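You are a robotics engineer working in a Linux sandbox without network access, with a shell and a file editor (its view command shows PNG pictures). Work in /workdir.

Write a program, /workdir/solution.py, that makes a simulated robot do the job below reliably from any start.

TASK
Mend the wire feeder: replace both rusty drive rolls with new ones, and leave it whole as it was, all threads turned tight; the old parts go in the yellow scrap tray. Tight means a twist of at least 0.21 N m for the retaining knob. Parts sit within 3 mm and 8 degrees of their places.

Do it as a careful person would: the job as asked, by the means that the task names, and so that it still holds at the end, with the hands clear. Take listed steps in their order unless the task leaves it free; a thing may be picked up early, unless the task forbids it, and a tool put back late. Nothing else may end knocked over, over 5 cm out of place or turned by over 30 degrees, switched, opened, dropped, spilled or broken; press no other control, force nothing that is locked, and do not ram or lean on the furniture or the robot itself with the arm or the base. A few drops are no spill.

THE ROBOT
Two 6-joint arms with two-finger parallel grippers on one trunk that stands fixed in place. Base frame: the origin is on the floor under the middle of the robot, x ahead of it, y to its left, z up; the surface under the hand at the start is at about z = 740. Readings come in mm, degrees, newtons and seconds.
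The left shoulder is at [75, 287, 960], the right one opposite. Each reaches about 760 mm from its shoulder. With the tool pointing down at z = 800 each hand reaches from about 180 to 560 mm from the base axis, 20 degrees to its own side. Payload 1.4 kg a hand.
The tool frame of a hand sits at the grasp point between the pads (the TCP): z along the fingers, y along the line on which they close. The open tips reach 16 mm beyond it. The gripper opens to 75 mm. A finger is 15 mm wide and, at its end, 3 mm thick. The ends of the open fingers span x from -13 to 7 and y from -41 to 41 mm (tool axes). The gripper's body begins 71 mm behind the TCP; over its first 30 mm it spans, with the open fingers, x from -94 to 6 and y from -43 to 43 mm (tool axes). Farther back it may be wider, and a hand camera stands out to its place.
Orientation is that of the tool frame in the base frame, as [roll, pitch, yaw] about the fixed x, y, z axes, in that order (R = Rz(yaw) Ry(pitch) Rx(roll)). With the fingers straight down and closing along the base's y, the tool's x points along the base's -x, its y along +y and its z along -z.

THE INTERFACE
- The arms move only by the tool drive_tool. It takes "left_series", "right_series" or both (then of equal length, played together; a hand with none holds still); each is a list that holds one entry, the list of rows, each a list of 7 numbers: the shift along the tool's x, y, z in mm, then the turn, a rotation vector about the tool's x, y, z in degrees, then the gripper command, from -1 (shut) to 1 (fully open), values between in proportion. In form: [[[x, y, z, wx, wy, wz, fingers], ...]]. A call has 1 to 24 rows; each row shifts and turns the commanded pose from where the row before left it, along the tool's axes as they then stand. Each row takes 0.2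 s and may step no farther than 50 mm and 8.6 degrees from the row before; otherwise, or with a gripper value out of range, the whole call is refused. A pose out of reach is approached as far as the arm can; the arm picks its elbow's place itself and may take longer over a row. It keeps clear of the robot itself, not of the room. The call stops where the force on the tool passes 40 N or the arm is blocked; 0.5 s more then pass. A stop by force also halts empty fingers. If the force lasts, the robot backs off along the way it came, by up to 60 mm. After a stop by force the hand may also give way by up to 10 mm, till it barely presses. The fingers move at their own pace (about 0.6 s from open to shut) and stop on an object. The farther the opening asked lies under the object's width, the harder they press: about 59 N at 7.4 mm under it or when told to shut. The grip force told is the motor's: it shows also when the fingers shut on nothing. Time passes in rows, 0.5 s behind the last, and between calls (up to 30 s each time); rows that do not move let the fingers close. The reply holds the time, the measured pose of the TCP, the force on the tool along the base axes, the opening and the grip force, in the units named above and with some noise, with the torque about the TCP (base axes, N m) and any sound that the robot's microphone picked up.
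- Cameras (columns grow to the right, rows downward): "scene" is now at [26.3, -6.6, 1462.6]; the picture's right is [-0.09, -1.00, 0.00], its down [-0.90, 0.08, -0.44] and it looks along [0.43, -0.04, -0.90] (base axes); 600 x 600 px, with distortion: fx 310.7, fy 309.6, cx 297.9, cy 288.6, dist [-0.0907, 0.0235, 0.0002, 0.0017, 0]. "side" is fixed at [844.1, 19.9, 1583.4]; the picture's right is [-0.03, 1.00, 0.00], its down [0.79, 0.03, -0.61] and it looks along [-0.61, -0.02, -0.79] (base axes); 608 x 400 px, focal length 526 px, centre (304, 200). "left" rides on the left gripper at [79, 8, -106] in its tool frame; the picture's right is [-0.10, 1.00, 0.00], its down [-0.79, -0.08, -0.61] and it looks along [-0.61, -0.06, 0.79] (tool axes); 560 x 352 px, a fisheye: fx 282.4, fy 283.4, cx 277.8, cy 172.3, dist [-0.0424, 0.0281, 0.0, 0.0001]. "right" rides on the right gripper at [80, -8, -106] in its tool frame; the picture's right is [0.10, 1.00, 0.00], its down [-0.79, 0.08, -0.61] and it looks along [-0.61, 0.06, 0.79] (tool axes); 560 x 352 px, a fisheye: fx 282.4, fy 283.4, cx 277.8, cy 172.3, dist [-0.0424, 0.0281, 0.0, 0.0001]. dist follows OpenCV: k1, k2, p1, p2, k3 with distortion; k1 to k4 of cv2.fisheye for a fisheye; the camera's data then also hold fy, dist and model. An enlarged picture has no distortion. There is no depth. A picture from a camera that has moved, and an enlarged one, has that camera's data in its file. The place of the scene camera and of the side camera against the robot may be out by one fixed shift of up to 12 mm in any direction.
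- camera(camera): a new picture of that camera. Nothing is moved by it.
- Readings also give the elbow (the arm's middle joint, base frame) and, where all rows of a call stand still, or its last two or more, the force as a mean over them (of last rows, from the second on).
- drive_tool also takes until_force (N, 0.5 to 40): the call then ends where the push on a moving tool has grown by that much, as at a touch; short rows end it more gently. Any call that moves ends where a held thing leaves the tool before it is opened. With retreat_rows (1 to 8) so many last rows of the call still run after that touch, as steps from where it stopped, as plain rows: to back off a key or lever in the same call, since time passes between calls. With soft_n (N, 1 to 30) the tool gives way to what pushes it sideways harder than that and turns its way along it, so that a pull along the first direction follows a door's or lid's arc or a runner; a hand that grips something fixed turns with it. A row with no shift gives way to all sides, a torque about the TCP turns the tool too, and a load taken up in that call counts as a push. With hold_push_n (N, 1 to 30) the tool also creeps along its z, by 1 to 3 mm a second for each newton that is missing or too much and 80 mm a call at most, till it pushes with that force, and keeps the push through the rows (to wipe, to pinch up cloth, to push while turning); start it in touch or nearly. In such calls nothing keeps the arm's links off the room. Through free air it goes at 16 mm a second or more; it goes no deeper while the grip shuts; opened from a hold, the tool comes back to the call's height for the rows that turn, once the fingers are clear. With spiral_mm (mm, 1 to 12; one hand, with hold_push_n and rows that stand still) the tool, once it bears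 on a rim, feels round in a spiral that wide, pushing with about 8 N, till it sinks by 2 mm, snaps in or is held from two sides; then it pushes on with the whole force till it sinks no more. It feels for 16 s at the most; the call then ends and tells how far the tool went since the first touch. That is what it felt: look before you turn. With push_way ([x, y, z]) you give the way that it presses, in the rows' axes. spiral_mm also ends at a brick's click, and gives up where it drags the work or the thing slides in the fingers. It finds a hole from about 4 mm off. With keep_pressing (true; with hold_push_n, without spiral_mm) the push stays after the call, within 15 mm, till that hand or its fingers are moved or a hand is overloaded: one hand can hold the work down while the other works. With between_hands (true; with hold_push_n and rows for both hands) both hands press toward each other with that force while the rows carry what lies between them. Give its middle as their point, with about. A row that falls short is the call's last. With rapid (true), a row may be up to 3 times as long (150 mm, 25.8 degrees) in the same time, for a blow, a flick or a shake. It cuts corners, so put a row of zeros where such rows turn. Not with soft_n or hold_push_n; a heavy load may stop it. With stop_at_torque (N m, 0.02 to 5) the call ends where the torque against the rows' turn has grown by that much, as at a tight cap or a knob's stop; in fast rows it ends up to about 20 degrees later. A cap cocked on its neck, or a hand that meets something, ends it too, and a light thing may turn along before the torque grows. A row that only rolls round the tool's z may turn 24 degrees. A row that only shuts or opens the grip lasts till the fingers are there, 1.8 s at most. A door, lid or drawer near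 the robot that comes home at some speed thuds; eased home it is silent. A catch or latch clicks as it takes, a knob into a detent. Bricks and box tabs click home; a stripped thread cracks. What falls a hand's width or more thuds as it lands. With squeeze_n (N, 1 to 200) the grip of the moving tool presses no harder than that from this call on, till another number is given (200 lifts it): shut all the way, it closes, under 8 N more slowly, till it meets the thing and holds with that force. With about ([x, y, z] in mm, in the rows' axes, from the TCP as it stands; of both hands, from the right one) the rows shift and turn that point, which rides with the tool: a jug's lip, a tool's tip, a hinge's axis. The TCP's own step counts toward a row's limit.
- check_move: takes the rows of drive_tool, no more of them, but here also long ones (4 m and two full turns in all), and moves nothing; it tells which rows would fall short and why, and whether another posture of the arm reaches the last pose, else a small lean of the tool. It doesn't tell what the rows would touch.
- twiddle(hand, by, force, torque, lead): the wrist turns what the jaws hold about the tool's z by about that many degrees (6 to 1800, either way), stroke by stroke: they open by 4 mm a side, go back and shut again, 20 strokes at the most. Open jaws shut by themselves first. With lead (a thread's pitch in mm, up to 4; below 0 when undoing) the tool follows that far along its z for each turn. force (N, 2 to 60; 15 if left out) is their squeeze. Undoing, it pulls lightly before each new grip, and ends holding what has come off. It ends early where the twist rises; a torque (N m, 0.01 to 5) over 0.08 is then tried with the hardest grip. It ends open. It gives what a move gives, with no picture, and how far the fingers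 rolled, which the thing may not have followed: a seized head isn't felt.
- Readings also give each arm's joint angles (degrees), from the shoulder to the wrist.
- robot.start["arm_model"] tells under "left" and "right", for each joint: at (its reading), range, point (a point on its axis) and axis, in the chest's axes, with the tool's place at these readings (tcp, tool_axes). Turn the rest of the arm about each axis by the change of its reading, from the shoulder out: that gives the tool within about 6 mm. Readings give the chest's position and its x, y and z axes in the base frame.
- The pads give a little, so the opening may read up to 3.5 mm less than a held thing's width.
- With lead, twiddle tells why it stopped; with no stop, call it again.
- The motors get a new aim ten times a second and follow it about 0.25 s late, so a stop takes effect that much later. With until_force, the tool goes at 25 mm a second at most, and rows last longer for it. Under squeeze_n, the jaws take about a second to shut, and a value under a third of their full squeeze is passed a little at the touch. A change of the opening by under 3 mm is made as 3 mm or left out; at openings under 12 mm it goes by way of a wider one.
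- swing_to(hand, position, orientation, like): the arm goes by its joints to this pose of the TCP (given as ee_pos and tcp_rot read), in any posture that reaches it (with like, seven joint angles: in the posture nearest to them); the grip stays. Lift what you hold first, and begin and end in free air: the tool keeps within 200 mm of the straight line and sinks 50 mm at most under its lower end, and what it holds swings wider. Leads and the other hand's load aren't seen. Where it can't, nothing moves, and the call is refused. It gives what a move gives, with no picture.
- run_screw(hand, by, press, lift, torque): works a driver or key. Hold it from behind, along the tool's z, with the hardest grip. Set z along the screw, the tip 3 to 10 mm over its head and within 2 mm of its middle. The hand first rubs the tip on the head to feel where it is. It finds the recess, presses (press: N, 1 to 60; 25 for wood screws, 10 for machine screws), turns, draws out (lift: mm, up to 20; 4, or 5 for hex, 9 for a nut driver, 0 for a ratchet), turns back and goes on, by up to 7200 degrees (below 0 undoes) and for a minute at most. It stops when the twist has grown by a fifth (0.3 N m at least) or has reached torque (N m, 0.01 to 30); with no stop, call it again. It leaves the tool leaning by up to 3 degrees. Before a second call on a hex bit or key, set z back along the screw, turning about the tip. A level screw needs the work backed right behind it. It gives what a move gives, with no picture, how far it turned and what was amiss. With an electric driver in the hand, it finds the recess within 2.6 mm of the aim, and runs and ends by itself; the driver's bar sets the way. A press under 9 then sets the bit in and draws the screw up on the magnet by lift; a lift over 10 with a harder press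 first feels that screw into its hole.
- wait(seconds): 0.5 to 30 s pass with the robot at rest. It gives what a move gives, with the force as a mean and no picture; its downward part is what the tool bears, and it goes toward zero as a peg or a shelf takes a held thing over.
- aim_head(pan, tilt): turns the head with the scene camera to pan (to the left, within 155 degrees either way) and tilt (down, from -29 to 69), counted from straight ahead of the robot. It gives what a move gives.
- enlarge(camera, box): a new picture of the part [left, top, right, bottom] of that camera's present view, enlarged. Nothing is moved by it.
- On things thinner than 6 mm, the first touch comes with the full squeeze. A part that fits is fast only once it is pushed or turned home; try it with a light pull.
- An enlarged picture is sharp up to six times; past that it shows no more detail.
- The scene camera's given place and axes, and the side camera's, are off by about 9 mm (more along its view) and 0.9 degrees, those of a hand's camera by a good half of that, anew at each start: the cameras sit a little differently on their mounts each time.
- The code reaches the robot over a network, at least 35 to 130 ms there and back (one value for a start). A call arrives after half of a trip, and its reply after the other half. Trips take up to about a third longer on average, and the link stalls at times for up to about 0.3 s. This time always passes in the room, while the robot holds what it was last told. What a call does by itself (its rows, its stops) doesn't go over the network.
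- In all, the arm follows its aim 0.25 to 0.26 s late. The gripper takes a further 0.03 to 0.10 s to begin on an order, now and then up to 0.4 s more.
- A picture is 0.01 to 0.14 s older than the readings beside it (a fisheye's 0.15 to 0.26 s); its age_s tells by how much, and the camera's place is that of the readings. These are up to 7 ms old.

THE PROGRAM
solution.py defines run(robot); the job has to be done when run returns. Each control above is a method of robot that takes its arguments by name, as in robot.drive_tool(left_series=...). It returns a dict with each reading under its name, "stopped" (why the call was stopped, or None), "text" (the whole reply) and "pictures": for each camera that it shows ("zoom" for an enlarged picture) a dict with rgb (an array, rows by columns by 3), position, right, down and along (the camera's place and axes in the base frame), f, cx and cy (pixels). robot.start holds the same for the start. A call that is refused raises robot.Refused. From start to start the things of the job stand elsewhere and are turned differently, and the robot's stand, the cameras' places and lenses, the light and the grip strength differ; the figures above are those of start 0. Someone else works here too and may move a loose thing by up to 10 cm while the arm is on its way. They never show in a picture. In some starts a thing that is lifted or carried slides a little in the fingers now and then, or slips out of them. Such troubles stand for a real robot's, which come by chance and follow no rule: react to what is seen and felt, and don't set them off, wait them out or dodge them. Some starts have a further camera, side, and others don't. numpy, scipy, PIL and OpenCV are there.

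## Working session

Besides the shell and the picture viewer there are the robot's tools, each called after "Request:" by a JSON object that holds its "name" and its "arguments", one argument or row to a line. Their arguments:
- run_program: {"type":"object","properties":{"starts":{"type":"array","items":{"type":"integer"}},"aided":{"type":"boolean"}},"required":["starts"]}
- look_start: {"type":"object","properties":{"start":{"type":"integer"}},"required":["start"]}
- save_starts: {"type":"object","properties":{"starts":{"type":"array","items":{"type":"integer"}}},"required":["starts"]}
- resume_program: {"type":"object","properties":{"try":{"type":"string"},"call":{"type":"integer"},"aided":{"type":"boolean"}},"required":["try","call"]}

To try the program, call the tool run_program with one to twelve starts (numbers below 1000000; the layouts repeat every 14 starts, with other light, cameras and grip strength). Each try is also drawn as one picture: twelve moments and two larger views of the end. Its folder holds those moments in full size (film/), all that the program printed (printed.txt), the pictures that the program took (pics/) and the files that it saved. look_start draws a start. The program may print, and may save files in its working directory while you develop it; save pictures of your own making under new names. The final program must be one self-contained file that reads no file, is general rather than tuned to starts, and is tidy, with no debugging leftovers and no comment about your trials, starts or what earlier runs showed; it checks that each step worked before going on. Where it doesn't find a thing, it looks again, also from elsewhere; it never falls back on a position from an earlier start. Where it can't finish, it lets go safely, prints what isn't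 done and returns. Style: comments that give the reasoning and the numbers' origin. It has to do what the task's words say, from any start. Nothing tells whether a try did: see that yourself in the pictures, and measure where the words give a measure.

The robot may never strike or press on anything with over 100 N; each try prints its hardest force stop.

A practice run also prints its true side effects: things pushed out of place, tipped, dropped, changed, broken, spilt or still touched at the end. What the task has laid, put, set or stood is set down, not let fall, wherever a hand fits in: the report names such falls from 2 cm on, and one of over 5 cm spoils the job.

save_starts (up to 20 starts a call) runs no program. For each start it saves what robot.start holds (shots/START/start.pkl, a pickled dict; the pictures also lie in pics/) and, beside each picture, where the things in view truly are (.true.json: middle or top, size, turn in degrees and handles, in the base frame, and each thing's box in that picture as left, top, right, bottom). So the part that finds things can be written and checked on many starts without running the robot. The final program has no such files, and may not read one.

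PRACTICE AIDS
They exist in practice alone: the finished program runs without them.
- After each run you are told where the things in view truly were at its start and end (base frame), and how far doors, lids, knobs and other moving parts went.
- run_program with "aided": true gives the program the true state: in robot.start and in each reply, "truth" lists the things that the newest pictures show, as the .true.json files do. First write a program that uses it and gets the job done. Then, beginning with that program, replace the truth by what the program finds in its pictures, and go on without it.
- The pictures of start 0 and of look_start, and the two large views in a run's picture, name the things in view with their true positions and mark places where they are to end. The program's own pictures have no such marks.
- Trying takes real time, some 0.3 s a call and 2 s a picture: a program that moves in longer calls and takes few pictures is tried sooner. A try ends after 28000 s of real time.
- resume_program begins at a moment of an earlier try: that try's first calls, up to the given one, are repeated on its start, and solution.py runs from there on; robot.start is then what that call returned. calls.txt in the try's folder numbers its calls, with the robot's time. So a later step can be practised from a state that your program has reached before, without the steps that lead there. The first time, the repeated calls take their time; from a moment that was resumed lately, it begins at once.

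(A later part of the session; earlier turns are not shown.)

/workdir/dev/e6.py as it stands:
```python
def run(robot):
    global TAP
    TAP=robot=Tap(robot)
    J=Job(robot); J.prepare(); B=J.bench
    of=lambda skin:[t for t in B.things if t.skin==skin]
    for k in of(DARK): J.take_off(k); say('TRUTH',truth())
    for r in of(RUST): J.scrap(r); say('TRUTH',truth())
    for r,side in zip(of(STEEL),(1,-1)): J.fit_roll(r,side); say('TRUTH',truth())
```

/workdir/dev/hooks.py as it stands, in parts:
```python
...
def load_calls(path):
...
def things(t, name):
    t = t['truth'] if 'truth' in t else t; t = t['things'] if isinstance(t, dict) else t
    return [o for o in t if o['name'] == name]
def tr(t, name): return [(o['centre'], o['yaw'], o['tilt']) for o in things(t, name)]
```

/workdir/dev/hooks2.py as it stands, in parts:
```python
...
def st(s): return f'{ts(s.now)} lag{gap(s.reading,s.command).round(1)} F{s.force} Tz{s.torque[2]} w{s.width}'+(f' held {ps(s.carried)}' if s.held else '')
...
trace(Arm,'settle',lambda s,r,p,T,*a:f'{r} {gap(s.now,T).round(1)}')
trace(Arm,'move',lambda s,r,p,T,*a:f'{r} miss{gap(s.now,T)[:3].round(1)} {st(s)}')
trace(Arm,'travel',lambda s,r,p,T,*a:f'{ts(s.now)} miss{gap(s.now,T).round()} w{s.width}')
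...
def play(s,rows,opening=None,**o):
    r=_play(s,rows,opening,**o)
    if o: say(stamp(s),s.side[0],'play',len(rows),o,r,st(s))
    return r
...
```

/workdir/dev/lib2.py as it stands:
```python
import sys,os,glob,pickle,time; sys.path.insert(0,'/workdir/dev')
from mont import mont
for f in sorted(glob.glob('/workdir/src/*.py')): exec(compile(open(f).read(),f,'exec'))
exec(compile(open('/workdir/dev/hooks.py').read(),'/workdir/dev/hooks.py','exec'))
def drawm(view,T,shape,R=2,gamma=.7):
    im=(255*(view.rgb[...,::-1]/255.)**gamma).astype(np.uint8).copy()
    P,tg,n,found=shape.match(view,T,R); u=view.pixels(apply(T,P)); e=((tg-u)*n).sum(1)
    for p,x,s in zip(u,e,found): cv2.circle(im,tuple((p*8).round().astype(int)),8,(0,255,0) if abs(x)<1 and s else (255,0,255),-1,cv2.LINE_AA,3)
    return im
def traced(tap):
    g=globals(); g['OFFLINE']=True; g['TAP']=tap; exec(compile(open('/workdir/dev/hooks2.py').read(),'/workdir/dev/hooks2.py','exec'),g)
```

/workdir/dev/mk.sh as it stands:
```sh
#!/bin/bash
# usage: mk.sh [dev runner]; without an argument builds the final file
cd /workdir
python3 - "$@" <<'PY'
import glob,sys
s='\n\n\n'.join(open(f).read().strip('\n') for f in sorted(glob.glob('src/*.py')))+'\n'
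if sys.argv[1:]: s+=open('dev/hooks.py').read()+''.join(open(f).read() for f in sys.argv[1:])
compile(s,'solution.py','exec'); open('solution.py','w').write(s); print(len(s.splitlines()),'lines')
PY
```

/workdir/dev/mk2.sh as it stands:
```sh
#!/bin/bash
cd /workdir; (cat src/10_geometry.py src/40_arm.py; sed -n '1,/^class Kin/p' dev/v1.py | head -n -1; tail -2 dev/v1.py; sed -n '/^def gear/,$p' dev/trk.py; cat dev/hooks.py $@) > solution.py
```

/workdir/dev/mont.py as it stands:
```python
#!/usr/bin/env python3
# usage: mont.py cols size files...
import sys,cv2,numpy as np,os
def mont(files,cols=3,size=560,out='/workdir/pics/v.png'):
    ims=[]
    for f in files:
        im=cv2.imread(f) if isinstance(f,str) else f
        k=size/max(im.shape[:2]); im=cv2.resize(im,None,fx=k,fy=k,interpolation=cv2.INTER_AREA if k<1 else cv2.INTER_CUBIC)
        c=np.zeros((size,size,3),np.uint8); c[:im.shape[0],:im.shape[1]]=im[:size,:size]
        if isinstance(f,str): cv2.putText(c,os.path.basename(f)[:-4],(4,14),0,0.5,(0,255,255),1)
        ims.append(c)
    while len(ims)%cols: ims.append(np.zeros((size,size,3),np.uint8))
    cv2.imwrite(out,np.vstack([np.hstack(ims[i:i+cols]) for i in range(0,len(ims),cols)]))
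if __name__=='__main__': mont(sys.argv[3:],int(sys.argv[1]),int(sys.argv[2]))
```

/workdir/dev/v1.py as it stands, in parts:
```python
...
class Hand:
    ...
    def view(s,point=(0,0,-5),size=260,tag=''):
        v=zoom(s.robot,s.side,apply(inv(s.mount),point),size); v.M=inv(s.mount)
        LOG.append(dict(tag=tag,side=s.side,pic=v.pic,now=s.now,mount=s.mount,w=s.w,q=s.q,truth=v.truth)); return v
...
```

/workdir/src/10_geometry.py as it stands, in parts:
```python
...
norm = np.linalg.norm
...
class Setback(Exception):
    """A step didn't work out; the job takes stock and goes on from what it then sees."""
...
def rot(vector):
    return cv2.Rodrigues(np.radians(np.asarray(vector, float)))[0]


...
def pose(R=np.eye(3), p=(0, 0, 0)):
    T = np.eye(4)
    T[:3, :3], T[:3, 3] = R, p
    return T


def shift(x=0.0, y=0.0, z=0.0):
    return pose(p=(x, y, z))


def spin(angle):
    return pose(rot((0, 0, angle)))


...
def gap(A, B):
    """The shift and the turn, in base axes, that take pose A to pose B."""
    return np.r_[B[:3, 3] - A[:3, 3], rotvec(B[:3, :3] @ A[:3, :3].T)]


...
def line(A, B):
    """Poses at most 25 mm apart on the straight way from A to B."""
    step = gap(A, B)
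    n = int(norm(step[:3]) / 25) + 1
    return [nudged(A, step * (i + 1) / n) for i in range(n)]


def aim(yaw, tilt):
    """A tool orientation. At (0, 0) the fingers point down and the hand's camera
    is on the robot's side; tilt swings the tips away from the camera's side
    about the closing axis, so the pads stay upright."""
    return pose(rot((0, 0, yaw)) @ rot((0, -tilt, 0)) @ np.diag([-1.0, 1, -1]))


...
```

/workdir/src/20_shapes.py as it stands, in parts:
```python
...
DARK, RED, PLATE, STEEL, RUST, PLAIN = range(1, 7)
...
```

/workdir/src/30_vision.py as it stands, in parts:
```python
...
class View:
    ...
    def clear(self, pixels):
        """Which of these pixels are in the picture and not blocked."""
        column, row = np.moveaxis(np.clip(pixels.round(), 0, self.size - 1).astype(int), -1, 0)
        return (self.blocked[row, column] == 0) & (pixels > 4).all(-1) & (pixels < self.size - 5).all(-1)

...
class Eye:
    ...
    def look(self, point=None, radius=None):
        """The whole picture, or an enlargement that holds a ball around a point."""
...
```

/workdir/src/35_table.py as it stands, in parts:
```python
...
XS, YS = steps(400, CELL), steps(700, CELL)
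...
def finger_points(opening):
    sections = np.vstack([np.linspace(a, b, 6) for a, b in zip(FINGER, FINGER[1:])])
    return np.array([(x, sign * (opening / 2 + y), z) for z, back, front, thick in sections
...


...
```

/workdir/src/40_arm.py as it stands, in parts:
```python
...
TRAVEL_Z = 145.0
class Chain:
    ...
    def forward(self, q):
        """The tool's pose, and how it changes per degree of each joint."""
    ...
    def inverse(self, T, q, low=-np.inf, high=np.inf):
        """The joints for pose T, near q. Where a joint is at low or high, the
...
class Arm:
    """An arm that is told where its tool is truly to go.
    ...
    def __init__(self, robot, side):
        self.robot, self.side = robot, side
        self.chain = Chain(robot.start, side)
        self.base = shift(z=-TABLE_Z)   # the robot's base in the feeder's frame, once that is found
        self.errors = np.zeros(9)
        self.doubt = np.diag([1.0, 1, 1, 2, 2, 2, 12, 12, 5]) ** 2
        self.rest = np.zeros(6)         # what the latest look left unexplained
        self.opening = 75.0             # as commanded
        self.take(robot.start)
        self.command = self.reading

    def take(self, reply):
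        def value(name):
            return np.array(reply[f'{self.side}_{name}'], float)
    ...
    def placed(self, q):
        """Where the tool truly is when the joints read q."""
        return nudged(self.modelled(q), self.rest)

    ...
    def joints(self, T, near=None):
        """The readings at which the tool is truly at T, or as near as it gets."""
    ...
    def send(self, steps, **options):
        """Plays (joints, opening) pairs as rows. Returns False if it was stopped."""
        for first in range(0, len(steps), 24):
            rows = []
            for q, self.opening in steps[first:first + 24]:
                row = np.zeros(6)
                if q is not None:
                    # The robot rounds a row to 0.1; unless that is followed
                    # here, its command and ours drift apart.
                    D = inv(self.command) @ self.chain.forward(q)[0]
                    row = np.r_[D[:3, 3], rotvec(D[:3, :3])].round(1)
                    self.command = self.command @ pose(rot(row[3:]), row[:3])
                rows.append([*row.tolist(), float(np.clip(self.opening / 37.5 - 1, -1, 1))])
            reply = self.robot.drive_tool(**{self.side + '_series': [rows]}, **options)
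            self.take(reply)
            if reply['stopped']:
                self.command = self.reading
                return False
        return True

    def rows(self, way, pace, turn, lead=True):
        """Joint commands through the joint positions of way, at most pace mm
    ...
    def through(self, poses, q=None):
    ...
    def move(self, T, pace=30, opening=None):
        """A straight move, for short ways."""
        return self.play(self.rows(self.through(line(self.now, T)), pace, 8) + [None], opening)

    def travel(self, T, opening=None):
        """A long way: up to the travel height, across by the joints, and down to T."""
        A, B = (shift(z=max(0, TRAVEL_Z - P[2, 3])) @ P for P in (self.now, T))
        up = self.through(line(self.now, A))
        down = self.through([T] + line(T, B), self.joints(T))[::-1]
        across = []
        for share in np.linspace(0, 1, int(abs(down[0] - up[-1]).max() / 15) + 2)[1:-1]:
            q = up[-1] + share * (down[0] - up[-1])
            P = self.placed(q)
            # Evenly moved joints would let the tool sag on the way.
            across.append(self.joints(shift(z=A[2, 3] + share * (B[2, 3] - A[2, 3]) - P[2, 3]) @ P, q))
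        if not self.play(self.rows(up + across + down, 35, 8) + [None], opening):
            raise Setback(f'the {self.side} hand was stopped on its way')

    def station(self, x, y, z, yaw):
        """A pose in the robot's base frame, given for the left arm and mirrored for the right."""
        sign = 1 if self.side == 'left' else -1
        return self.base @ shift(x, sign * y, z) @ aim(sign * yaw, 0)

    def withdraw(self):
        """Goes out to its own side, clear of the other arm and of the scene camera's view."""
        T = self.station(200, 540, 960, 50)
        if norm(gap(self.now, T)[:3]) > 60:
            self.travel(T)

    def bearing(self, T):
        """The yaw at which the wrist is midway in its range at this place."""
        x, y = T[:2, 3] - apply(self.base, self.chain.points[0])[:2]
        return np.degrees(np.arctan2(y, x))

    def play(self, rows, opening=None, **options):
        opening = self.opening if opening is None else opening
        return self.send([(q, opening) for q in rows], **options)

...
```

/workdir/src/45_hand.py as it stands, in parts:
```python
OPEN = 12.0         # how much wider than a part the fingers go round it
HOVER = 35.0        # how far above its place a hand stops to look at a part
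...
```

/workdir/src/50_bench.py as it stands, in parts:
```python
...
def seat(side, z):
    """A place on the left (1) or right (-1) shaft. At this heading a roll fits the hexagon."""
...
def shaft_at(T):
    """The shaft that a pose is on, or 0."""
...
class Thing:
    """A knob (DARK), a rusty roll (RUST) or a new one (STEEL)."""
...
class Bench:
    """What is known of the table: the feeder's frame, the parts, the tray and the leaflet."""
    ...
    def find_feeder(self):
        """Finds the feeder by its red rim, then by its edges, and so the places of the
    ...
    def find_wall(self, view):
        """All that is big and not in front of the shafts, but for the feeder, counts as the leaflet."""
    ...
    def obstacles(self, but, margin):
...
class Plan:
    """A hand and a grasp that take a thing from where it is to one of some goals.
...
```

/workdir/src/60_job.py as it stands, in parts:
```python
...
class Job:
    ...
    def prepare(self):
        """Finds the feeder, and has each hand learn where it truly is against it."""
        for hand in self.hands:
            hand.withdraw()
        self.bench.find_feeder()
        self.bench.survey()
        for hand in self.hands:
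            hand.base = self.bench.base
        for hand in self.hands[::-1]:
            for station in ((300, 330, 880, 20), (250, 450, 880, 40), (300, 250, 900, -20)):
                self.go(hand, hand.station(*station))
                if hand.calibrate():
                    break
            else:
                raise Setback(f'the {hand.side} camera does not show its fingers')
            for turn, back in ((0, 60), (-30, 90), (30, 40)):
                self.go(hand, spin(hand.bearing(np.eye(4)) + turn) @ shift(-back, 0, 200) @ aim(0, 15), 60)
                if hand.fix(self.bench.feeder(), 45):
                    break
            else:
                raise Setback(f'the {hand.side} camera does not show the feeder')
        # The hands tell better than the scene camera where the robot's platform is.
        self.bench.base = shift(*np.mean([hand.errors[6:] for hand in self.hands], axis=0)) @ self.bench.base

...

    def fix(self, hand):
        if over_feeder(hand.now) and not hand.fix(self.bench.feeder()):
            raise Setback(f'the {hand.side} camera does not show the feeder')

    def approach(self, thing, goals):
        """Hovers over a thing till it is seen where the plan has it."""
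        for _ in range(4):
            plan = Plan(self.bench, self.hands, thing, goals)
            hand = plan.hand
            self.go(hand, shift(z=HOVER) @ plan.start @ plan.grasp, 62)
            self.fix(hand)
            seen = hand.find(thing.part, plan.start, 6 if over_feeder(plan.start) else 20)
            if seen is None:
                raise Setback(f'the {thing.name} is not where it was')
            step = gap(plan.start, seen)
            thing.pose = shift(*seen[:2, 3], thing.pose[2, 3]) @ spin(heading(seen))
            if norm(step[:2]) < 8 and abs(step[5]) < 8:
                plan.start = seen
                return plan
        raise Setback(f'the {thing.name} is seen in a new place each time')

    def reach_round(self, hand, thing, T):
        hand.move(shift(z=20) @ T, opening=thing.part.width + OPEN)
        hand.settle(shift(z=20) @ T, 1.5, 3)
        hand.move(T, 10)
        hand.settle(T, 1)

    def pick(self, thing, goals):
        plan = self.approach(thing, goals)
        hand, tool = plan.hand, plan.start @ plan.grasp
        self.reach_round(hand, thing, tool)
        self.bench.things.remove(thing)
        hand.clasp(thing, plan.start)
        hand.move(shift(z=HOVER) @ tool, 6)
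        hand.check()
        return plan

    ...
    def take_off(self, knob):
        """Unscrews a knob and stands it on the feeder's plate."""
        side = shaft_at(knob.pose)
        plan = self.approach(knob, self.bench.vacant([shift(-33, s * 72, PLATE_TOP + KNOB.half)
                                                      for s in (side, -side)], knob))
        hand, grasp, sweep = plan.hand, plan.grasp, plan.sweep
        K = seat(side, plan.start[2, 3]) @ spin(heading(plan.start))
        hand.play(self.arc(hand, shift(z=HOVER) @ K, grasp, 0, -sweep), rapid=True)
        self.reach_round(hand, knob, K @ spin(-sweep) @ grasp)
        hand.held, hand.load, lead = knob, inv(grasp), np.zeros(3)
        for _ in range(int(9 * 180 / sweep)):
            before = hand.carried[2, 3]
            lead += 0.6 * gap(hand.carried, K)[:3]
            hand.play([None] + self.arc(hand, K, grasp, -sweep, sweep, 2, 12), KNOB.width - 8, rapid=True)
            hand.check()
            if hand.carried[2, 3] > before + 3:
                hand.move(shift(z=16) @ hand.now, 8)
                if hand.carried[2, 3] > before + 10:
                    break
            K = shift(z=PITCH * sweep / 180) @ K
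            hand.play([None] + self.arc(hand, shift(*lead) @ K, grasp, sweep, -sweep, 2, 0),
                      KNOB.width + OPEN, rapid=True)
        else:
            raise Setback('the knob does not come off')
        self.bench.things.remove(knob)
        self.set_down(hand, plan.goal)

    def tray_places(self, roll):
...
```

View /workdir/runs/013_start9/film.png

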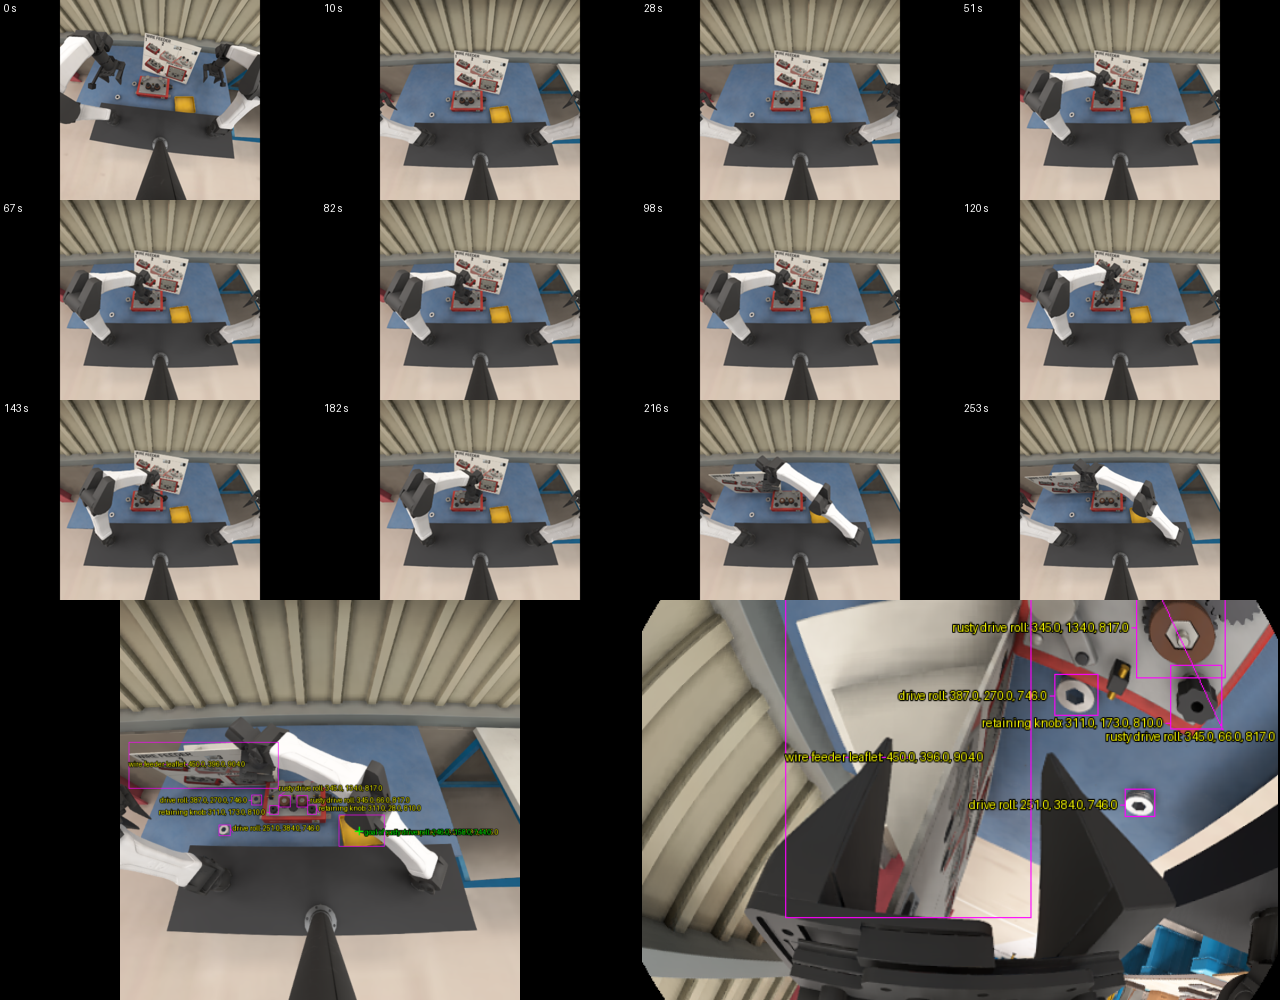

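```bash
cd /workdir; python3 - <<'EOF'
s=open('src/40_arm.py').read()
a=s.index("    def travel(self"); b=s.index("    def station(")
s=s[:a]+'''    def travel(self, T, opening=None, rooms=()):
        """A long way: up to the travel height, across, and down to T. The way across
        is straight, or bowed as far as it takes to be free in one of the rooms."""
        A, B = (shift(z=max(0, TRAVEL_Z - P[2, 3])) @ P for P in (self.now, T))
        up = self.through(line(self.now, A))
        down = self.through([T] + line(T, B), self.joints(T))[::-1]
        step, turn = gap(A, B)[:3], down[0] - up[-1]
        shares = np.linspace(0, 1, int(max(norm(step) / 30, abs(turn).max() / 15)) + 2)[1:-1]

        def across(bow):
            for share in shares:
                # The wrist goes evenly from one posture to the other, so it stays in its range.
                P = self.placed(up[-1] + share * turn)
                place = shift(*(A[:3, 3] + share * step + np.sin(np.pi * share) * np.array(bow)))
                yield place @ spin(self.bearing(place) - self.bearing(P)) @ pose(P[:3, :3])

        fingers = finger_points(max(self.width, opening or 0))
        bows = [(x, 0, z) for z in (0, 50) for x in (0, -40, 40, -80, -120)]
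        # 12 mm lower, for the arm's sag and what the fingers hold.
        free = (bow for room in rooms for bow in bows if all(room.free(shift(z=-12) @ P, fingers) for P in across(bow)))
        bow = next(free, None) if rooms else bows[0]
        if bow is None:
            raise Setback(f'the {self.side} hand has no free way')
        self.play(self.rows(up + self.through(across(bow), up[-1]) + down, 35, 8) + [None], opening)
        if norm(gap(self.now, T)[:3]) > 20:
            raise Setback(f'the {self.side} hand was held up on its way')

'''+s[b:]
a=s.index("    def withdraw("); b=s.index("    def bearing(")
s=s[:a]+s[b:]
s=s.replace('''        """Plays (joints, opening) pairs as rows. Returns False if it was stopped."""''','''        """Plays (joints, opening) pairs as rows; None for the joints stands still."""''')
s=s.replace('''                self.command = self.reading
                return False
        return True
''','''                self.command = self.reading
                raise Setback(f'the {self.side} hand was stopped: {reply["stopped"]}')
''')
s=s.replace("        return self.play(self.rows(self.through(line","        self.play(self.rows(self.through(line").replace("        return self.send([","        self.send([")
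open('src/40_arm.py','w').write(s)
s=open('src/60_job.py').read()
s=s.replace('''        for hand in self.hands:
            hand.withdraw()
''','''        self.withdraw(*self.hands)
''')
a=s.index("    def go("); b=s.index("    def fix(")
s=s[:a]+'''    def travel(self, hand, T, opening=None):
        known = self.bench.base is not None
        hand.travel(T, opening, [self.bench.obstacles(None, margin) for margin in (20, 8, 0) if known])

    def withdraw(self, *hands):
        """Sends hands out to their own sides, clear of each other and of the scene camera's view."""
        for hand in hands:
            T = hand.station(200, 540, 960, 50)
            if norm(gap(hand.now, T)[:3]) > 60:
                self.travel(hand, T)

    def go(self, hand, T, opening=None):
        """Only one hand at a time is over the table."""
        self.withdraw(*(other for other in self.hands if other is not hand))
        self.travel(hand, T, opening)

'''+s[b:]
open('src/60_job.py','w').write(s)
s=open('dev/hooks2.py').read()
s=s.replace("f'{r} miss{gap","f'miss{gap").replace("'play',len(rows),o,r,st(s)","'play',len(rows),*o,st(s)")
open('dev/hooks2.py','w').write(s)
EOF
cat > dev/sim.py <<'EOF'
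# kinematic dry run of all long ways, with the true layout
from lib2 import *
import json
FE=[(395,0),(445,0),(495,0),(445,50),(495,100),(395,50),(445,100),(345,-50),(345,0),(345,100),(395,100),(445,-100),(445,0),(445,-100)]
def world(s):
    class R0: start=pickle.load(open(f'../shots/{s}/start.pkl','rb'))
    t=[o for f in glob.glob(f'../shots/{s}/pics/*.true.json') for o in json.load(open(f))['things']]; t=list({(o['name'],str(o.get('centre'))):o for o in t}.values())
    J=Job(R0); B=J.bench; B.base=W=shift(-FE[s][0],-FE[s][1],-740)
    for h in J.hands: h.base=W
    o=tr(t,'yellow scrap tray')[0]; B.tray=W@shift(*o[0][:2],740)@spin(o[1])
    B.things+=[Thing(STEEL,W@shift(*o[0])@spin(o[1])) for o in tr(t,'drive roll')]
    if not os.path.exists(f'/tmp/wall{s}.npy'):
        if s<12:
            C=load_calls(f'012_start{s+28}'); i=[k for k,c in enumerate(C) if c[0]=='camera'][0]
            class R1:
                start=C[0][2]; aim_head=lambda **k:0; camera=lambda **k:C[i][2]; enlarge=lambda **k:C[i+1][2]
            B1=Bench(R1); B1.find_feeder(); B.wall=B1.find_wall(B1.head.look())
        else: B.wall[XS>140]=True
        np.save(f'/tmp/wall{s}.npy',B.wall)
    B.wall=np.load(f'/tmp/wall{s}.npy'); return J
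LOGS=[]
def send(h,steps,**o):
    for q,w in steps:
        h.opening=h.width=w
        if q is not None: h.q=q; h.command=h.reading=h.chain.forward(q)[0]; LOGS.append((h,q,w))
Arm.send=send
def clearance(J):
    rooms=[(m,J.bench.obstacles(None,m)) for m in(0,4,8,14,20,30)]; worst=99
    for h,q,w in LOGS:
        T=h.placed(q)
        if T[2,3]>138: worst=min(worst,max([m for m,r in rooms if r.free(T,finger_points(w))]+[-1]))
        if (q<h.chain.low).any() or (q>h.chain.high).any(): print('  LIMIT',q)
    n=len(LOGS); LOGS.clear(); return f'{worst}/{n}'
if __name__=='__main__':
  for s in range(14):
    J=world(s); B=J.bench; of=lambda skin:[t for t in B.things if t.skin==skin]; out=[]; t0=time.time()
    base=B.base; B.base=None; J.withdraw(*J.hands); B.base=base; out.append(clearance(J))
    for h in J.hands[::-1]:
        J.go(h,h.station(300,330,880,20)); J.go(h,spin(h.bearing(np.eye(4)))@shift(-60,0,200)@aim(0,15),60); out.append(clearance(J))
    def do(th,goals):
        try:
            p=Plan(B,J.hands,th,goals); J.go(p.hand,shift(z=HOVER)@p.start@p.grasp,62); B.things.remove(th); J.go(p.hand,shift(z=HOVER)@p.goal@p.grasp,40); out.append(p.hand.side[0]+clearance(J)); th.pose=p.goal; B.things.append(th)
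        except Setback as e: out.append('FAIL '+str(e)); th.pose=goals[0]
    for k in of(DARK): do(k,[shift(-33,shaft_at(k.pose)*72,70)])
    for r in of(RUST): do(r,J.tray_places(r))
    for r,g in zip(of(STEEL),(1,-1)): do(r,[seat(g,77)])
    for r,g in zip(of(DARK),(1,-1)): do(r,[seat(g,95)])
    print(s,' | '.join(out),round(time.time()-t0,1))
EOF
cd dev; python3 sim.py
```

```text
0 30/35 | 30/25 | 30/45 | l30/10 | r30/46 | r30/28 | r30/29 | l30/46 | r30/68 | l30/47 | r30/46 3.5
1 30/34 | 30/25 | 30/46 | l30/10 | r30/47 | r30/30 | r30/29 | l30/50 | l30/25 | l30/13 | r30/47 3.0
2 30/34 | 30/25 | 30/46 | l30/11 | r30/50 | r30/52 | r30/26 | l30/64 | l30/32 | l30/29 | r30/50 6.5
3 30/33 | 30/26 | 30/45 | l30/10 | r30/48 | r30/30 | r30/30 | l20/46 | r30/83 | l30/47 | r30/48 6.3
4 30/32 | 30/29 | 30/47 | l30/10 | l30/18 | l30/26 | r30/70 | l30/59 | l30/31 | l30/12 | l30/22 9.5
5 30/31 | 30/26 | 30/45 | l30/10 | r30/45 | r30/31 | r30/28 | l30/50 | l30/34 | l30/21 | r30/46 3.1
6 30/34 | 30/28 | 30/46 | l30/10 | l30/18 | l30/26 | r30/71 | l30/51 | FAIL the left hand has no free way | l30/13 | l30/22 4.1
7 30/32 | 30/25 | 30/46 | l30/10 | r30/51 | r30/24 | r30/28 | l30/62 | l30/32 | l30/17 | r30/49 3.1
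8 30/33 | 30/26 | 30/49 | l30/13 | r30/45 | r30/31 | r30/31 | l8/58 | l20/27 | l30/17 | r30/45 3.2
9 20/24 | 30/28 | 30/50 | l30/10 | l30/23 | r30/84 | r30/29 | l30/59 | l30/55 | l30/21 | l30/33 3.1
10 30/33 | 30/28 | 30/46 | l30/10 | l30/18 | l30/30 | r30/71 | l30/45 | l30/38 | l30/13 | l30/22 3.8
11 30/34 | 30/22 | 30/46 | r30/55 | r30/16 | r30/43 | r30/31 | l30/50 | r30/101 | r30/19 | r30/12 3.6
12 30/33 | 30/25 | 30/46 | l30/10 | r30/47 | r30/30 | r30/30 | l30/47 | l30/67 | l30/18 | r30/47 3.1
13 30/35 | 30/22 | 30/46 | r30/55 | r30/16 | r30/30 | r30/31 | l20/49 | r30/65 | r30/25 | r30/12 3.2
```

```bash
cd /workdir; python3 - <<'EOF'
s=open('src/60_job.py').read()
s=s.replace("plan.start @ plan.grasp, 62)","plan.start @ plan.grasp, thing.part.width + OPEN)")
s=s.replace('''    def reach_round(self, hand, thing, T):
        hand.move(shift(z=20) @ T, opening=thing.part.width + OPEN)
''','''    def reach_round(self, hand, T):
        hand.move(shift(z=20) @ T)
''').replace("self.reach_round(hand, thing, ","self.reach_round(hand, ").replace("self.reach_round(hand, knob, ","self.reach_round(hand, ")
open('src/60_job.py','w').write(s)
s=open('src/40_arm.py').read()
s=s.replace("finger_points(max(self.width, opening or 0))","finger_points(opening or self.width)")
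open('src/40_arm.py','w').write(s)
EOF
cd dev; sed -i 's/@p.grasp,62)/@p.grasp,th.part.width+OPEN)/' sim.py; python3 sim.py | grep -n 'FAIL\|l8\|l4\|l0\|l-\|r8\|r4\|r0\|r-'; ./mk.sh dev/hooks2.py dev/e6.py
```

```text
7:6 30/34 | 30/28 | 30/46 | l30/10 | l30/18 | l30/26 | r30/71 | l30/51 | l0/52 | l30/17 | l30/22 4.5
1392 lines
```

Request:
{"name": "run_program", "arguments": {
  "starts": [9],
  "aided": true
}}

```text
start 9: the program ran to its end; ended at 340 s after 201 calls; force stops 0; side effects: none; picture: runs/014_start9/film.png
truly, at the start (base frame, mm): drive roll middle [387.0, 270.0, 746.0], turned 171.0 degrees; drive roll middle [251.0, 384.0, 746.0], turned 38.0 degrees; retaining knob middle [345.0, 134.0, 835.0], turned -90.0 degrees; retaining knob middle [345.0, 66.0, 835.0], turned -90.0 degrees; rusty drive roll middle [345.0, 134.0, 817.0], turned -90.0 degrees; rusty drive roll middle [345.0, 66.0, 817.0], turned -90.0 degrees; feeder scrap top [246.0, -158.0, 744.0], turned -83.0 degrees; yellow scrap tray middle [246.0, -158.0, 755.0], turned -83.0 degrees; wire feeder leaflet middle [582.0, 7.0, 873.0], turned -105.0 degrees
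truly, at the end (base frame, mm): drive roll middle [345.0, 66.0, 817.0], turned 30.0 degrees; drive roll middle [345.0, 134.0, 817.0], turned -90.0 degrees; retaining knob middle [311.0, 172.0, 810.0], turned -180.0 degrees; retaining knob middle [309.0, 30.0, 810.0], turned 90.0 degrees; rusty drive roll middle [255.0, -190.0, 750.0], turned -115.0 degrees; rusty drive roll middle [246.0, -132.0, 750.0], turned -54.0 degrees; feeder scrap top [246.0, -158.0, 744.0], turned -83.0 degrees; wire feeder leaflet middle [582.0, 7.0, 873.0], turned -105.0 degrees; yellow scrap tray middle [246.0, -158.0, 755.0], turned -83.0 degrees
```

```bash
cd /workdir; grep -v '^TRUTH' runs/014_start9/log.txt | awk -F'[][ ]' '$2>=103' | cut -c1-200 | awk 'NR<=24 || NR>46'
```

```text
[103 206s] l travel [-138.   444.8  219. ] yaw50 t0 miss[ 1. -0.  1.  0. -0. -0.] w39.3 (2 calls)
[105 215s] r travel [  2.5  37.7 106.1] yaw90 t12 miss[-2. -7. 18. -2.  1. -0.] w50.9 (2 calls)
[106 215s] r fix True [ 3.2 -2.1  0.5 -0.5  0.7 -0.1] [('f', 0.96)]
[107 215s] r find roll near [ 0. 34. 77.] -> [ 0.1 33.9 77.2] h60.6 l0.4 [('s', 0.74)]
[108 216s] r move miss[0.9 0.9 2.5] [ -0.8  29.7 106.5] yaw91 t10 lag[-0.4  0.6 -1.7 -0.3 -0.2  0.3] F[-0.8 -0.5  0.4] Tz-0.01 w50.9
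[108 216s] r settle True [ 0.9  0.9  2.5  0.  -0.1 -0. ]
[109 217s] r move miss[1.2 2.3 6.2] [-1.1 28.3 82.7] yaw91 t9 lag[ 1.9  2.9 10.2  1.3 -1.   0. ] F[ 0.4  1.2 -0.2] Tz-0.01 w50.9
[117 224s] r settle False [-0.2 -0.1 -1.2 -0.2  0.1  0.1] (8 calls)
[118 225s] r grip [ 0.4 30.3 89.9] yaw91 t10 lag[-0.9 -0.8 -4.4 -0.3  0.3  0.1] F[-1.7 -2.  -0.2] Tz0.01 w38.8 held [ 0.  33.5 76.8] h60.7 l0.6
[119 227s] r move miss[ 1.6  3.5 -1.4] [ -1.5  27.1 125.3] yaw91 t10 lag[-0.7  0.3  1.9  0.2 -0.1  0.1] F[-0.1  0.2 -1.2] Tz0.04 w38.8 held [ -1.7  30.3 112.3] h60.7 l0.0
[120 231s] r travel [-118.5 -348.6  159.4] yaw66 t5 miss[ 0.  1.  1. -0.  0.  0.] w38.8
[121 231s]  find_tray [-104. -262.    0.] h-81.0 l0.0
[122 235s] r travel [ -96.5 -293.4   56.7] yaw66 t10 miss[ 2.  1.  1.  0. -0. -0.] w38.8
[123 235s] r measure True load [-1.3  0.  13.2] carried [ -95.1 -290.2   43.9] h36.3 l1.7 [('s', 0.83)]
[124 236s] r move miss[3.  1.7 1.2] [ -97.2 -294.4   29.7] yaw66 t8 lag[-0.6 -0.2 -2.  -0.5  0.1 -0.1] F[0.2 0.  0.3] Tz-0.02 w38.8 held [ -96.  -291.6   16.8] h36.0 l0.6
[125 238s] r move miss[ 2.9  1.3 -3.1] [ -97. -294.   19.] yaw66 t8 lag[-0.8 -1.  -6.3 -0.3  0.1  0.1] F[-1.7  0.2  9.2] Tz-0.02 w38.8 held [ -95.8 -291.2    6.1] h35.9 l0.6
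[126 239s] r move miss[ 2.8  1.4 -9.7] [ -96.9 -294.1   18.6] yaw66 t8 lag[ -0.8  -1.1 -12.8  -0.2   0.1   0.2] F[-2.3 -1.4 21.5] Tz0.02 w38.8 held [ -95.7 -291.3    5.7] h35.9 l0.6
[128 241s] r grip [ -97.  -293.8   19.2] yaw66 t8 lag[ 0.1 -0.3 -0.6  0.   0.  -0. ] F[ 0.6 -0.2 -0.8] Tz-0.01 w50.7 held [ -95.8 -291.     6.3] h35.9 l0.6
[129 243s] r move miss[-0.2 -0.6 -0.3] [ -96.7 -293.5   54. ] yaw66 t8 lag[ 3.   1.1  3.   0.3 -0.6 -0.1] F[ 0.8  0.4 -0.6] Tz-0.01 w50.7
[129 243s]  __init__ rusty roll right m4 sweep90 from [ -2.9 -35.7  88.8] yaw30 t10 to [-100.5 -233.3   21.8] yaw66 t10
[130 246s] r travel [ -4.1 -36.4 124.6] yaw30 t10 miss[ 1.  1. -1. -0. -0. -0.] w50.7
[131 246s] r fix True [ 0.5  1.3  1.7  0.5 -0.3  0.1] [('f', 0.91)]
[132 246s] r find roll near [  0. -34.  77.] -> [  0. -34.  77.] h0.0 l0.1 [('s', 0.75)]
[133 248s] r move miss[0.5 1.  0. ] [ -3.3 -36.7 108.8] yaw30 t10 lag[-0.1 -1.2 -6.5 -0.7  0.2 -0.3] F[ 0.6  0.2 -0.2] Tz-0.01 w50.7
[156 286s] l move miss[ 0.1  0.7 -0. ] [-96.9 282.8  50.2] yaw69 t10 lag[ 3.6  2.   3.2  0.3 -0.9  0.2] F[-0.6 -1.2 -1.5] Tz-0.02 w39.0 held [-95.9 286.3  38.6] h68.6 l1.2
[158 292s] l travel [ -3.8  38.  122.7] yaw-60 t10 miss[ 2. -1.  1. -0. -0.  0.] w39.0 (2 calls)
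[159 292s] l fix True [-0.8 -0.6  1.5 -0.1 -0.4 -0.1] [('f', 0.96)]
[160 292s] l measure True load [-1.8 -0.  11.9] carried [ -2.7  34.1 112.8] h-60.1 l0.1 [('s', 0.84)]
[161 294s] l move miss[ 2.2 -1.4  2.2] [ -4.   38.7 100.5] yaw-60 t9 lag[ 0.3  0.7 -2.6  0.2  0.   0.1] F[-0.8 -0.6  0.5] Tz0.02 w39.0 held [-2.3 35.5 89. ] h-60.0 l0.7
[162 294s] l fix True [-0.6 -0.9 -0.1 -0.1  0.2 -0.2] [('f', 0.94)]
[170 300s] l settle False [ 0.5  0.6  0.6 -0.1 -0.   0. ] (8 calls)
[171 302s] l move miss[ 0.5  0.2 -6.7] [-2.3 37.1 89.1] yaw-60 t10 lag[ -2.    2.2 -11.4   0.3   0.6  -0.1] F[-1.4 -0.5  9.5] Tz0.0 w39.0 held [-0.5 33.8 77.7] h-59.9 l0.1
[173 304s] l grip [-2.4 36.9 89.5] yaw-60 t10 lag[ 0.1  0.2 -0.4  0.   0.   0.1] F[ 0.6 -0.9 -0.4] Tz0.05 w50.9 held [-0.6 33.6 78.1] h-60.0 l0.1
[174 306s] l move miss[-0.2 -0.3 -0. ] [ -2.1  37.4 124.1] yaw-60 t10 lag[ 1.9 -1.4  4.8 -0.4 -0.8  0.1] F[1.  0.2 0.4] Tz-0.01 w50.9
[174 306s]  __init__ new roll left m4 sweep90 from [ 37.3 166.4  17.8] yaw51 t10 to [  0.  -30.6  88.8] yaw-90 t10
[175 311s] l travel [ 36.3 168.   51.7] yaw52 t10 miss[ 1. -2.  1. -0.  0. -0.] w50.9
[176 311s] l find roll near [ 39. 169.   6.] -> [ 40.8 172.2   5.6] h20.9 l0.4 [('s', 0.87)]
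[177 313s] l move miss[ 1.3 -1.9  1.8] [ 37.5 171.4  35.6] yaw51 t10 lag[ 0.9 -0.7 -1.4  0.1 -0.1  0. ] F[-1.3 -0.2  0. ] Tz-0.02 w50.9
[178 313s] l settle True [ 0.9 -0.8  1.  -0.  -0.1 -0. ]
[179 315s] l move miss[ 2.9 -0.2  1.2] [ 35.8 169.7  16.1] yaw51 t10 lag[-1.2 -0.5 -3.3 -0.1  0.5  0.1] F[0.6 0.2 2.6] Tz-0.02 w50.9
[181 316s] l settle True [-0.4 -0.5 -0.1 -0.   0.1  0.1] (2 calls)
[182 317s] l grip [ 38.9 170.1  17.5] yaw51 t10 lag[ 1.9 -0.6  0.8  0.  -0.2 -0.1] F[-0.7  0.1  0.8] Tz0.0 w38.8 held [ 40.6 172.3   5.6] h20.9 l0.4
[183 320s] l move miss[1.6 0.2 2. ] [ 37.1 169.3  50.4] yaw51 t10 lag[ 5.3 -0.4  6.6  0.1 -1.1  0.3] F[ 0.2  1.1 -1.5] Tz-0.02 w38.8 held [ 38.8 171.5  38.5] h20.9 l0.7
[185 326s] l travel [ -1.5 -30.3 121.1] yaw-90 t10 miss[ 2. -1.  3. -0. -1. -0.] w38.8 (2 calls)
[186 326s] l fix True [ 1.7  1.5 -0.9 -0.1  0.4  0.3] [('f', 0.94)]
[187 326s] l measure True load [ 0.3  0.  11.8] carried [ -0.  -30.5 108.5] h-120.0 l0.9 [('s', 0.85)]
[188 328s] l move miss[ 1.2 -1.2  2.3] [ -1.1 -31.1 100.7] yaw-90 t10 lag[-1.4  0.1 -3.1  0.3 -0.2  0. ] F[ 0.5 -0.7  0. ] Tz0.01 w38.8 held [ -1.3 -32.7  89. ] h-120.0 l0.8
[189 328s] l fix True [-0.5  0.  -0.3  0.3 -0.2 -0.1] [('f', 0.91)]
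[197 334s] l settle False [-0.1 -0.7  1.  -0.1 -0.1 -0.2] (8 calls)
[198 337s] l move miss[ 0.1 -0.1 -6. ] [ -0.1 -32.1  88.7] yaw-90 t10 lag[ -2.4   1.5 -11.2   0.3   0.6   0. ] F[ 0.2 -0.8  6.2] Tz0.0 w38.8 held [ -0.1 -33.8  77. ] h-120.1 l0.2
[200 339s] l grip [  0.2 -31.7  89.2] yaw-90 t10 lag[-0.3 -0.4 -0.5 -0.  -0.   0. ] F[ 0.3 -0.7 -0.1] Tz-0.04 w50.7 held [  0.2 -33.4  77.5] h-120.1 l0.2
[201 340s] l move miss[-0.3 -0.2  0.8] [  0.2 -31.9 122.9] yaw-90 t10 lag[ 1.2 -1.9  6.1 -0.8 -0.9  0.1] F[0.3 1.  0.4] Tz0.01 w50.7
```

```bash
cd /workdir/dev; cat > t17.py <<'EOF'
from lib2 import *
def series(run):
    C=load_calls(run)
    class R0: start=C[0][2]
    A={s:Arm(R0,s) for s in('left','right')}; out=[]
    for i,(n,kw,r) in enumerate(C):
        if n!='drive_tool': continue
        s='left' if 'left_series' in kw else 'right'; a=A[s]; q0=a.q; qs=[a.chain.inverse(a.command,a.q)]
        for row in kw[s+'_series'][0]:
            a.command=a.command@pose(rot(row[3:6]),row[:3]); qs.append(a.chain.inverse(a.command,qs[-1]))
        a.take(r)
        if r['stopped']: a.command=a.reading; continue
        out.append(dict(i=i,s=s,q0=q0,q=a.q,qs=np.array(qs),F=a.force,r=norm(a.reading[:2,3]-a.chain.points[0,:2]),z=a.reading[2,3],kw=kw))
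    return out
if __name__=='__main__':
    for o in series(sys.argv[1]):
        if int(sys.argv[2])<=o['i']<=int(sys.argv[3]):
            d=np.diff(o['qs'],axis=0); d=d[abs(d).max(1)>1e-3]
            print(o['i'],o['s'][0],f"r{o['r']:.0f}",len(d),'moved',(o['q']-o['q0'])[:4].round(1),'last',(d[-1][:4].round(1) if len(d) else ''),'lag',(o['qs'][-1]-o['q']).round(2),'Fz',o['F'][2])
EOF
python3 t17.py 014_start9 104 135;  python3 t17.py 014_start9 158 171
```

```text
104 r r330 24 moved [100.7   3.1   7.6 -21.4] last [ 3.1  4.5 -4.8 -0.4] lag [ 0.48  0.78 -1.02  0.14 -0.14 -0.06] Fz -0.1
105 r r522 11 moved [ 13.4  55.5 -79.6  23.5] last [-0.   2.2 -0.3  0.2] lag [ 0.06  0.61 -0.11 -0.12 -0.13 -0.15] Fz -0.1
108 r r514 2 moved [ 0.3  2.7 -5.4  5.1] last [-0.  0. -0.  0.] lag [ 0.2   2.65 -4.97  2.5   0.33 -0.13] Fz 0.4
109 r r512 2 moved [-0.  -1.1  7.6 -5.5] last [-0.1 -3.2  7.8 -5.1] lag [ 0.02 -2.13  1.88 -1.38  0.08 -0.02] Fz -0.2
110 r r513 1 moved [ 0.  -0.8  1.2 -0.7] last [ 0.   0.   0.1 -0.1] lag [ 0.01 -1.29  0.86 -0.8  -0.01  0.02] Fz -0.7
111 r r513 0 moved [ 0. -0.  0. -0.] last  lag [ 0.01 -1.28  0.86 -0.8  -0.01  0.02] Fz 0.5
112 r r513 1 moved [ 0.   0.1 -0.1  0. ] last [ 0.   0.3 -0.6  0.4] lag [ 0.   -1.09  0.35 -0.48 -0.01  0.02] Fz -0.4
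113 r r515 1 moved [-0.   0.1 -1.6  0.7] last [ 0.  -0.   0.1 -0.2] lag [ 0.03 -1.24  2.03 -1.43 -0.   -0.01] Fz -0.1
114 r r515 1 moved [ 0.  -0.7  2.1 -1.3] last [-0.  -0.2  0.5 -0.1] lag [ 0.02 -0.82  0.47 -0.29 -0.   -0.02] Fz -0.3
115 r r516 1 moved [ 0.  -1.   0.7 -0.5] last [ 0.   0.2 -1.   0.4] lag [ 0.01  0.39 -1.22  0.62  0.05 -0.06] Fz 1.2
116 r r515 1 moved [ 0.   0.2  0.1 -0. ] last [-0.   1.3 -0.3  0.3] lag [-0.04  1.41 -1.59  0.99 -0.06 -0.03] Fz 0.6
117 r r515 1 moved [-0.1  0.3 -0.4  0.3] last [-0.  -0.4  0.8 -0.4] lag [ 0.    0.74 -0.39  0.32 -0.03 -0.07] Fz 0.4
118 r r515 0 moved [-0.   0.5 -1.   0.7] last  lag [ 0.02  0.22  0.58 -0.35 -0.05 -0.04] Fz -0.2
119 r r511 9 moved [-0.   0.6 -9.4  8.2] last [-0.   0.1 -1.3  1. ] lag [  0.06   5.05 -10.82   5.53  -0.08  -0.01] Fz -1.2
120 r r178 15 moved [-34.8 -85.6 116.7 -26.3] last [-6.1 -3.7  2.6  1.5] lag [-0.05 -0.44  0.07  0.44  0.22 -0.17] Fz -0.4
122 r r220 8 moved [  8.1  20.4   8.8 -33.2] last [-0.   4.   2.3 -6.3] lag [ 0.08  0.51  0.12 -0.28 -0.19  0.31] Fz -0.2
124 r r219 2 moved [ 0.7  6.9  0.9 -6.3] last [ 0.4  3.5  0.2 -3.2] lag [ 0.33  0.6  -0.03 -0.28  0.46  0.42] Fz 0.3
125 r r219 4 moved [ 0.2  2.6  0.5 -3.1] last [-0.   0.9  0.2 -1.1] lag [ 0.06  1.48  0.39 -1.66  0.23 -0.04] Fz 9.2
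126 r r219 2 moved [-0.   0.1  0.  -0.1] last [-0.   0.8  0.3 -1.1] lag [-0.04  3.07  0.71 -3.6   0.08 -0.24] Fz 21.5
127 r r219 1 moved [ 0.1 -0.1 -0.1  0.1] last [ 0.  -3.1 -0.7  3.6] lag [-0.12  0.12  0.04 -0.13 -0.04 -0.11] Fz -0.2
128 r r219 0 moved [-0. -0.  0.  0.] last  lag [-0.1   0.15  0.03 -0.16 -0.03 -0.09] Fz -0.8
129 r r220 4 moved [ 0.  -7.7 -2.3  9.9] last [-0.  -1.8 -0.7  2.5] lag [-0.11 -0.51 -0.39  0.27  0.04 -0.03] Fz -0.6
130 r r461 15 moved [ 20.   39.1 -78.   35.9] last [ 0.   0.4  4.8 -5. ] lag [ 0.24  1.06 -0.19 -0.05  0.54  0.56] Fz 0.8
133 r r459 1 moved [-0.1  1.4  1.5 -2. ] last [-0.3  1.2  1.7 -2.1] lag [ 0.    0.85 -0.01 -0.12  0.29  0.22] Fz -0.2
134 r r460 3 moved [-0.1  1.1  2.5 -3.8] last [ 0.   0.3  1.  -1.3] lag [ 0.09  0.81  0.24 -0.18  0.13  0.12] Fz 0.3
135 r r460 0 moved [ 0.  0. -0.  0.] last  lag [ 0.05  0.77  0.27 -0.21  0.03  0.08] Fz 1.9
158 l r322 1 moved [ 0.2  1.4  2.9 -4.6] last [ 0.   1.7  3.6 -5.1] lag [ 0.32  0.68  0.08 -0.31 -0.03 -0.22] Fz -0.3
161 l r321 3 moved [-0.2  2.9  2.  -4.1] last [-0.1  0.9  0.7 -1.4] lag [-0.04  0.38  0.16 -0.4   0.2   0.02] Fz 0.5
163 l r322 1 moved [ 0.1 -0.   0.  -0.2] last [-0.  -1.3 -0.6 -0.1] lag [-0.09 -0.87 -0.42 -0.25  0.24  0.02] Fz -1.3
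164 l r323 1 moved [-0.1 -0.  -0.2 -0. ] last [-0.2 -0.1 -0.1 -0. ] lag [-0.22 -0.92 -0.37 -0.24  0.   -0.4 ] Fz -1.3
165 l r323 1 moved [ 0.  0. -0.  0.] last [ 0.2 -0.1  0.4 -0.1] lag [-0.02 -1.03  0.05 -0.37  0.07 -0.12] Fz -1.7
166 l r325 1 moved [ 0.1 -0.2  0.2 -0.7] last [-0.  -0.1  0.  -0.1] lag [-0.15 -0.98 -0.09  0.15  0.1   0.03] Fz -2.2
167 l r325 1 moved [-0.1  0.1 -0.1  0.1] last [-0.2  0.3 -0.3  0.5] lag [-0.19 -0.74 -0.31  0.58 -0.14 -0.25] Fz -1.6
168 l r323 1 moved [ 0.2 -0.1  0.   0.7] last [0.2 0.  0.2 0.1] lag [-0.22 -0.63 -0.09  0.01  0.12 -0.18] Fz -0.7
169 l r323 1 moved [-0.2  0.1 -0.1  0. ] last [-0.2 -0.   0.  -0.4] lag [-0.2  -0.71 -0.01 -0.38 -0.23  0.07] Fz -1.5
170 l r324 1 moved [ 0.1 -0.1  0.  -0.3] last [ 0.2  0.  -0.  -0.1] lag [-0.16 -0.61 -0.07 -0.16 -0.07 -0.3 ] Fz -1.5
171 l r324 8 moved [-0.1  1.4  1.4 -2.8] last [-0.   0.4  0.3 -0.5] lag [-0.15  1.39  1.05 -1.74 -0.04 -0.22] Fz 9.5
```

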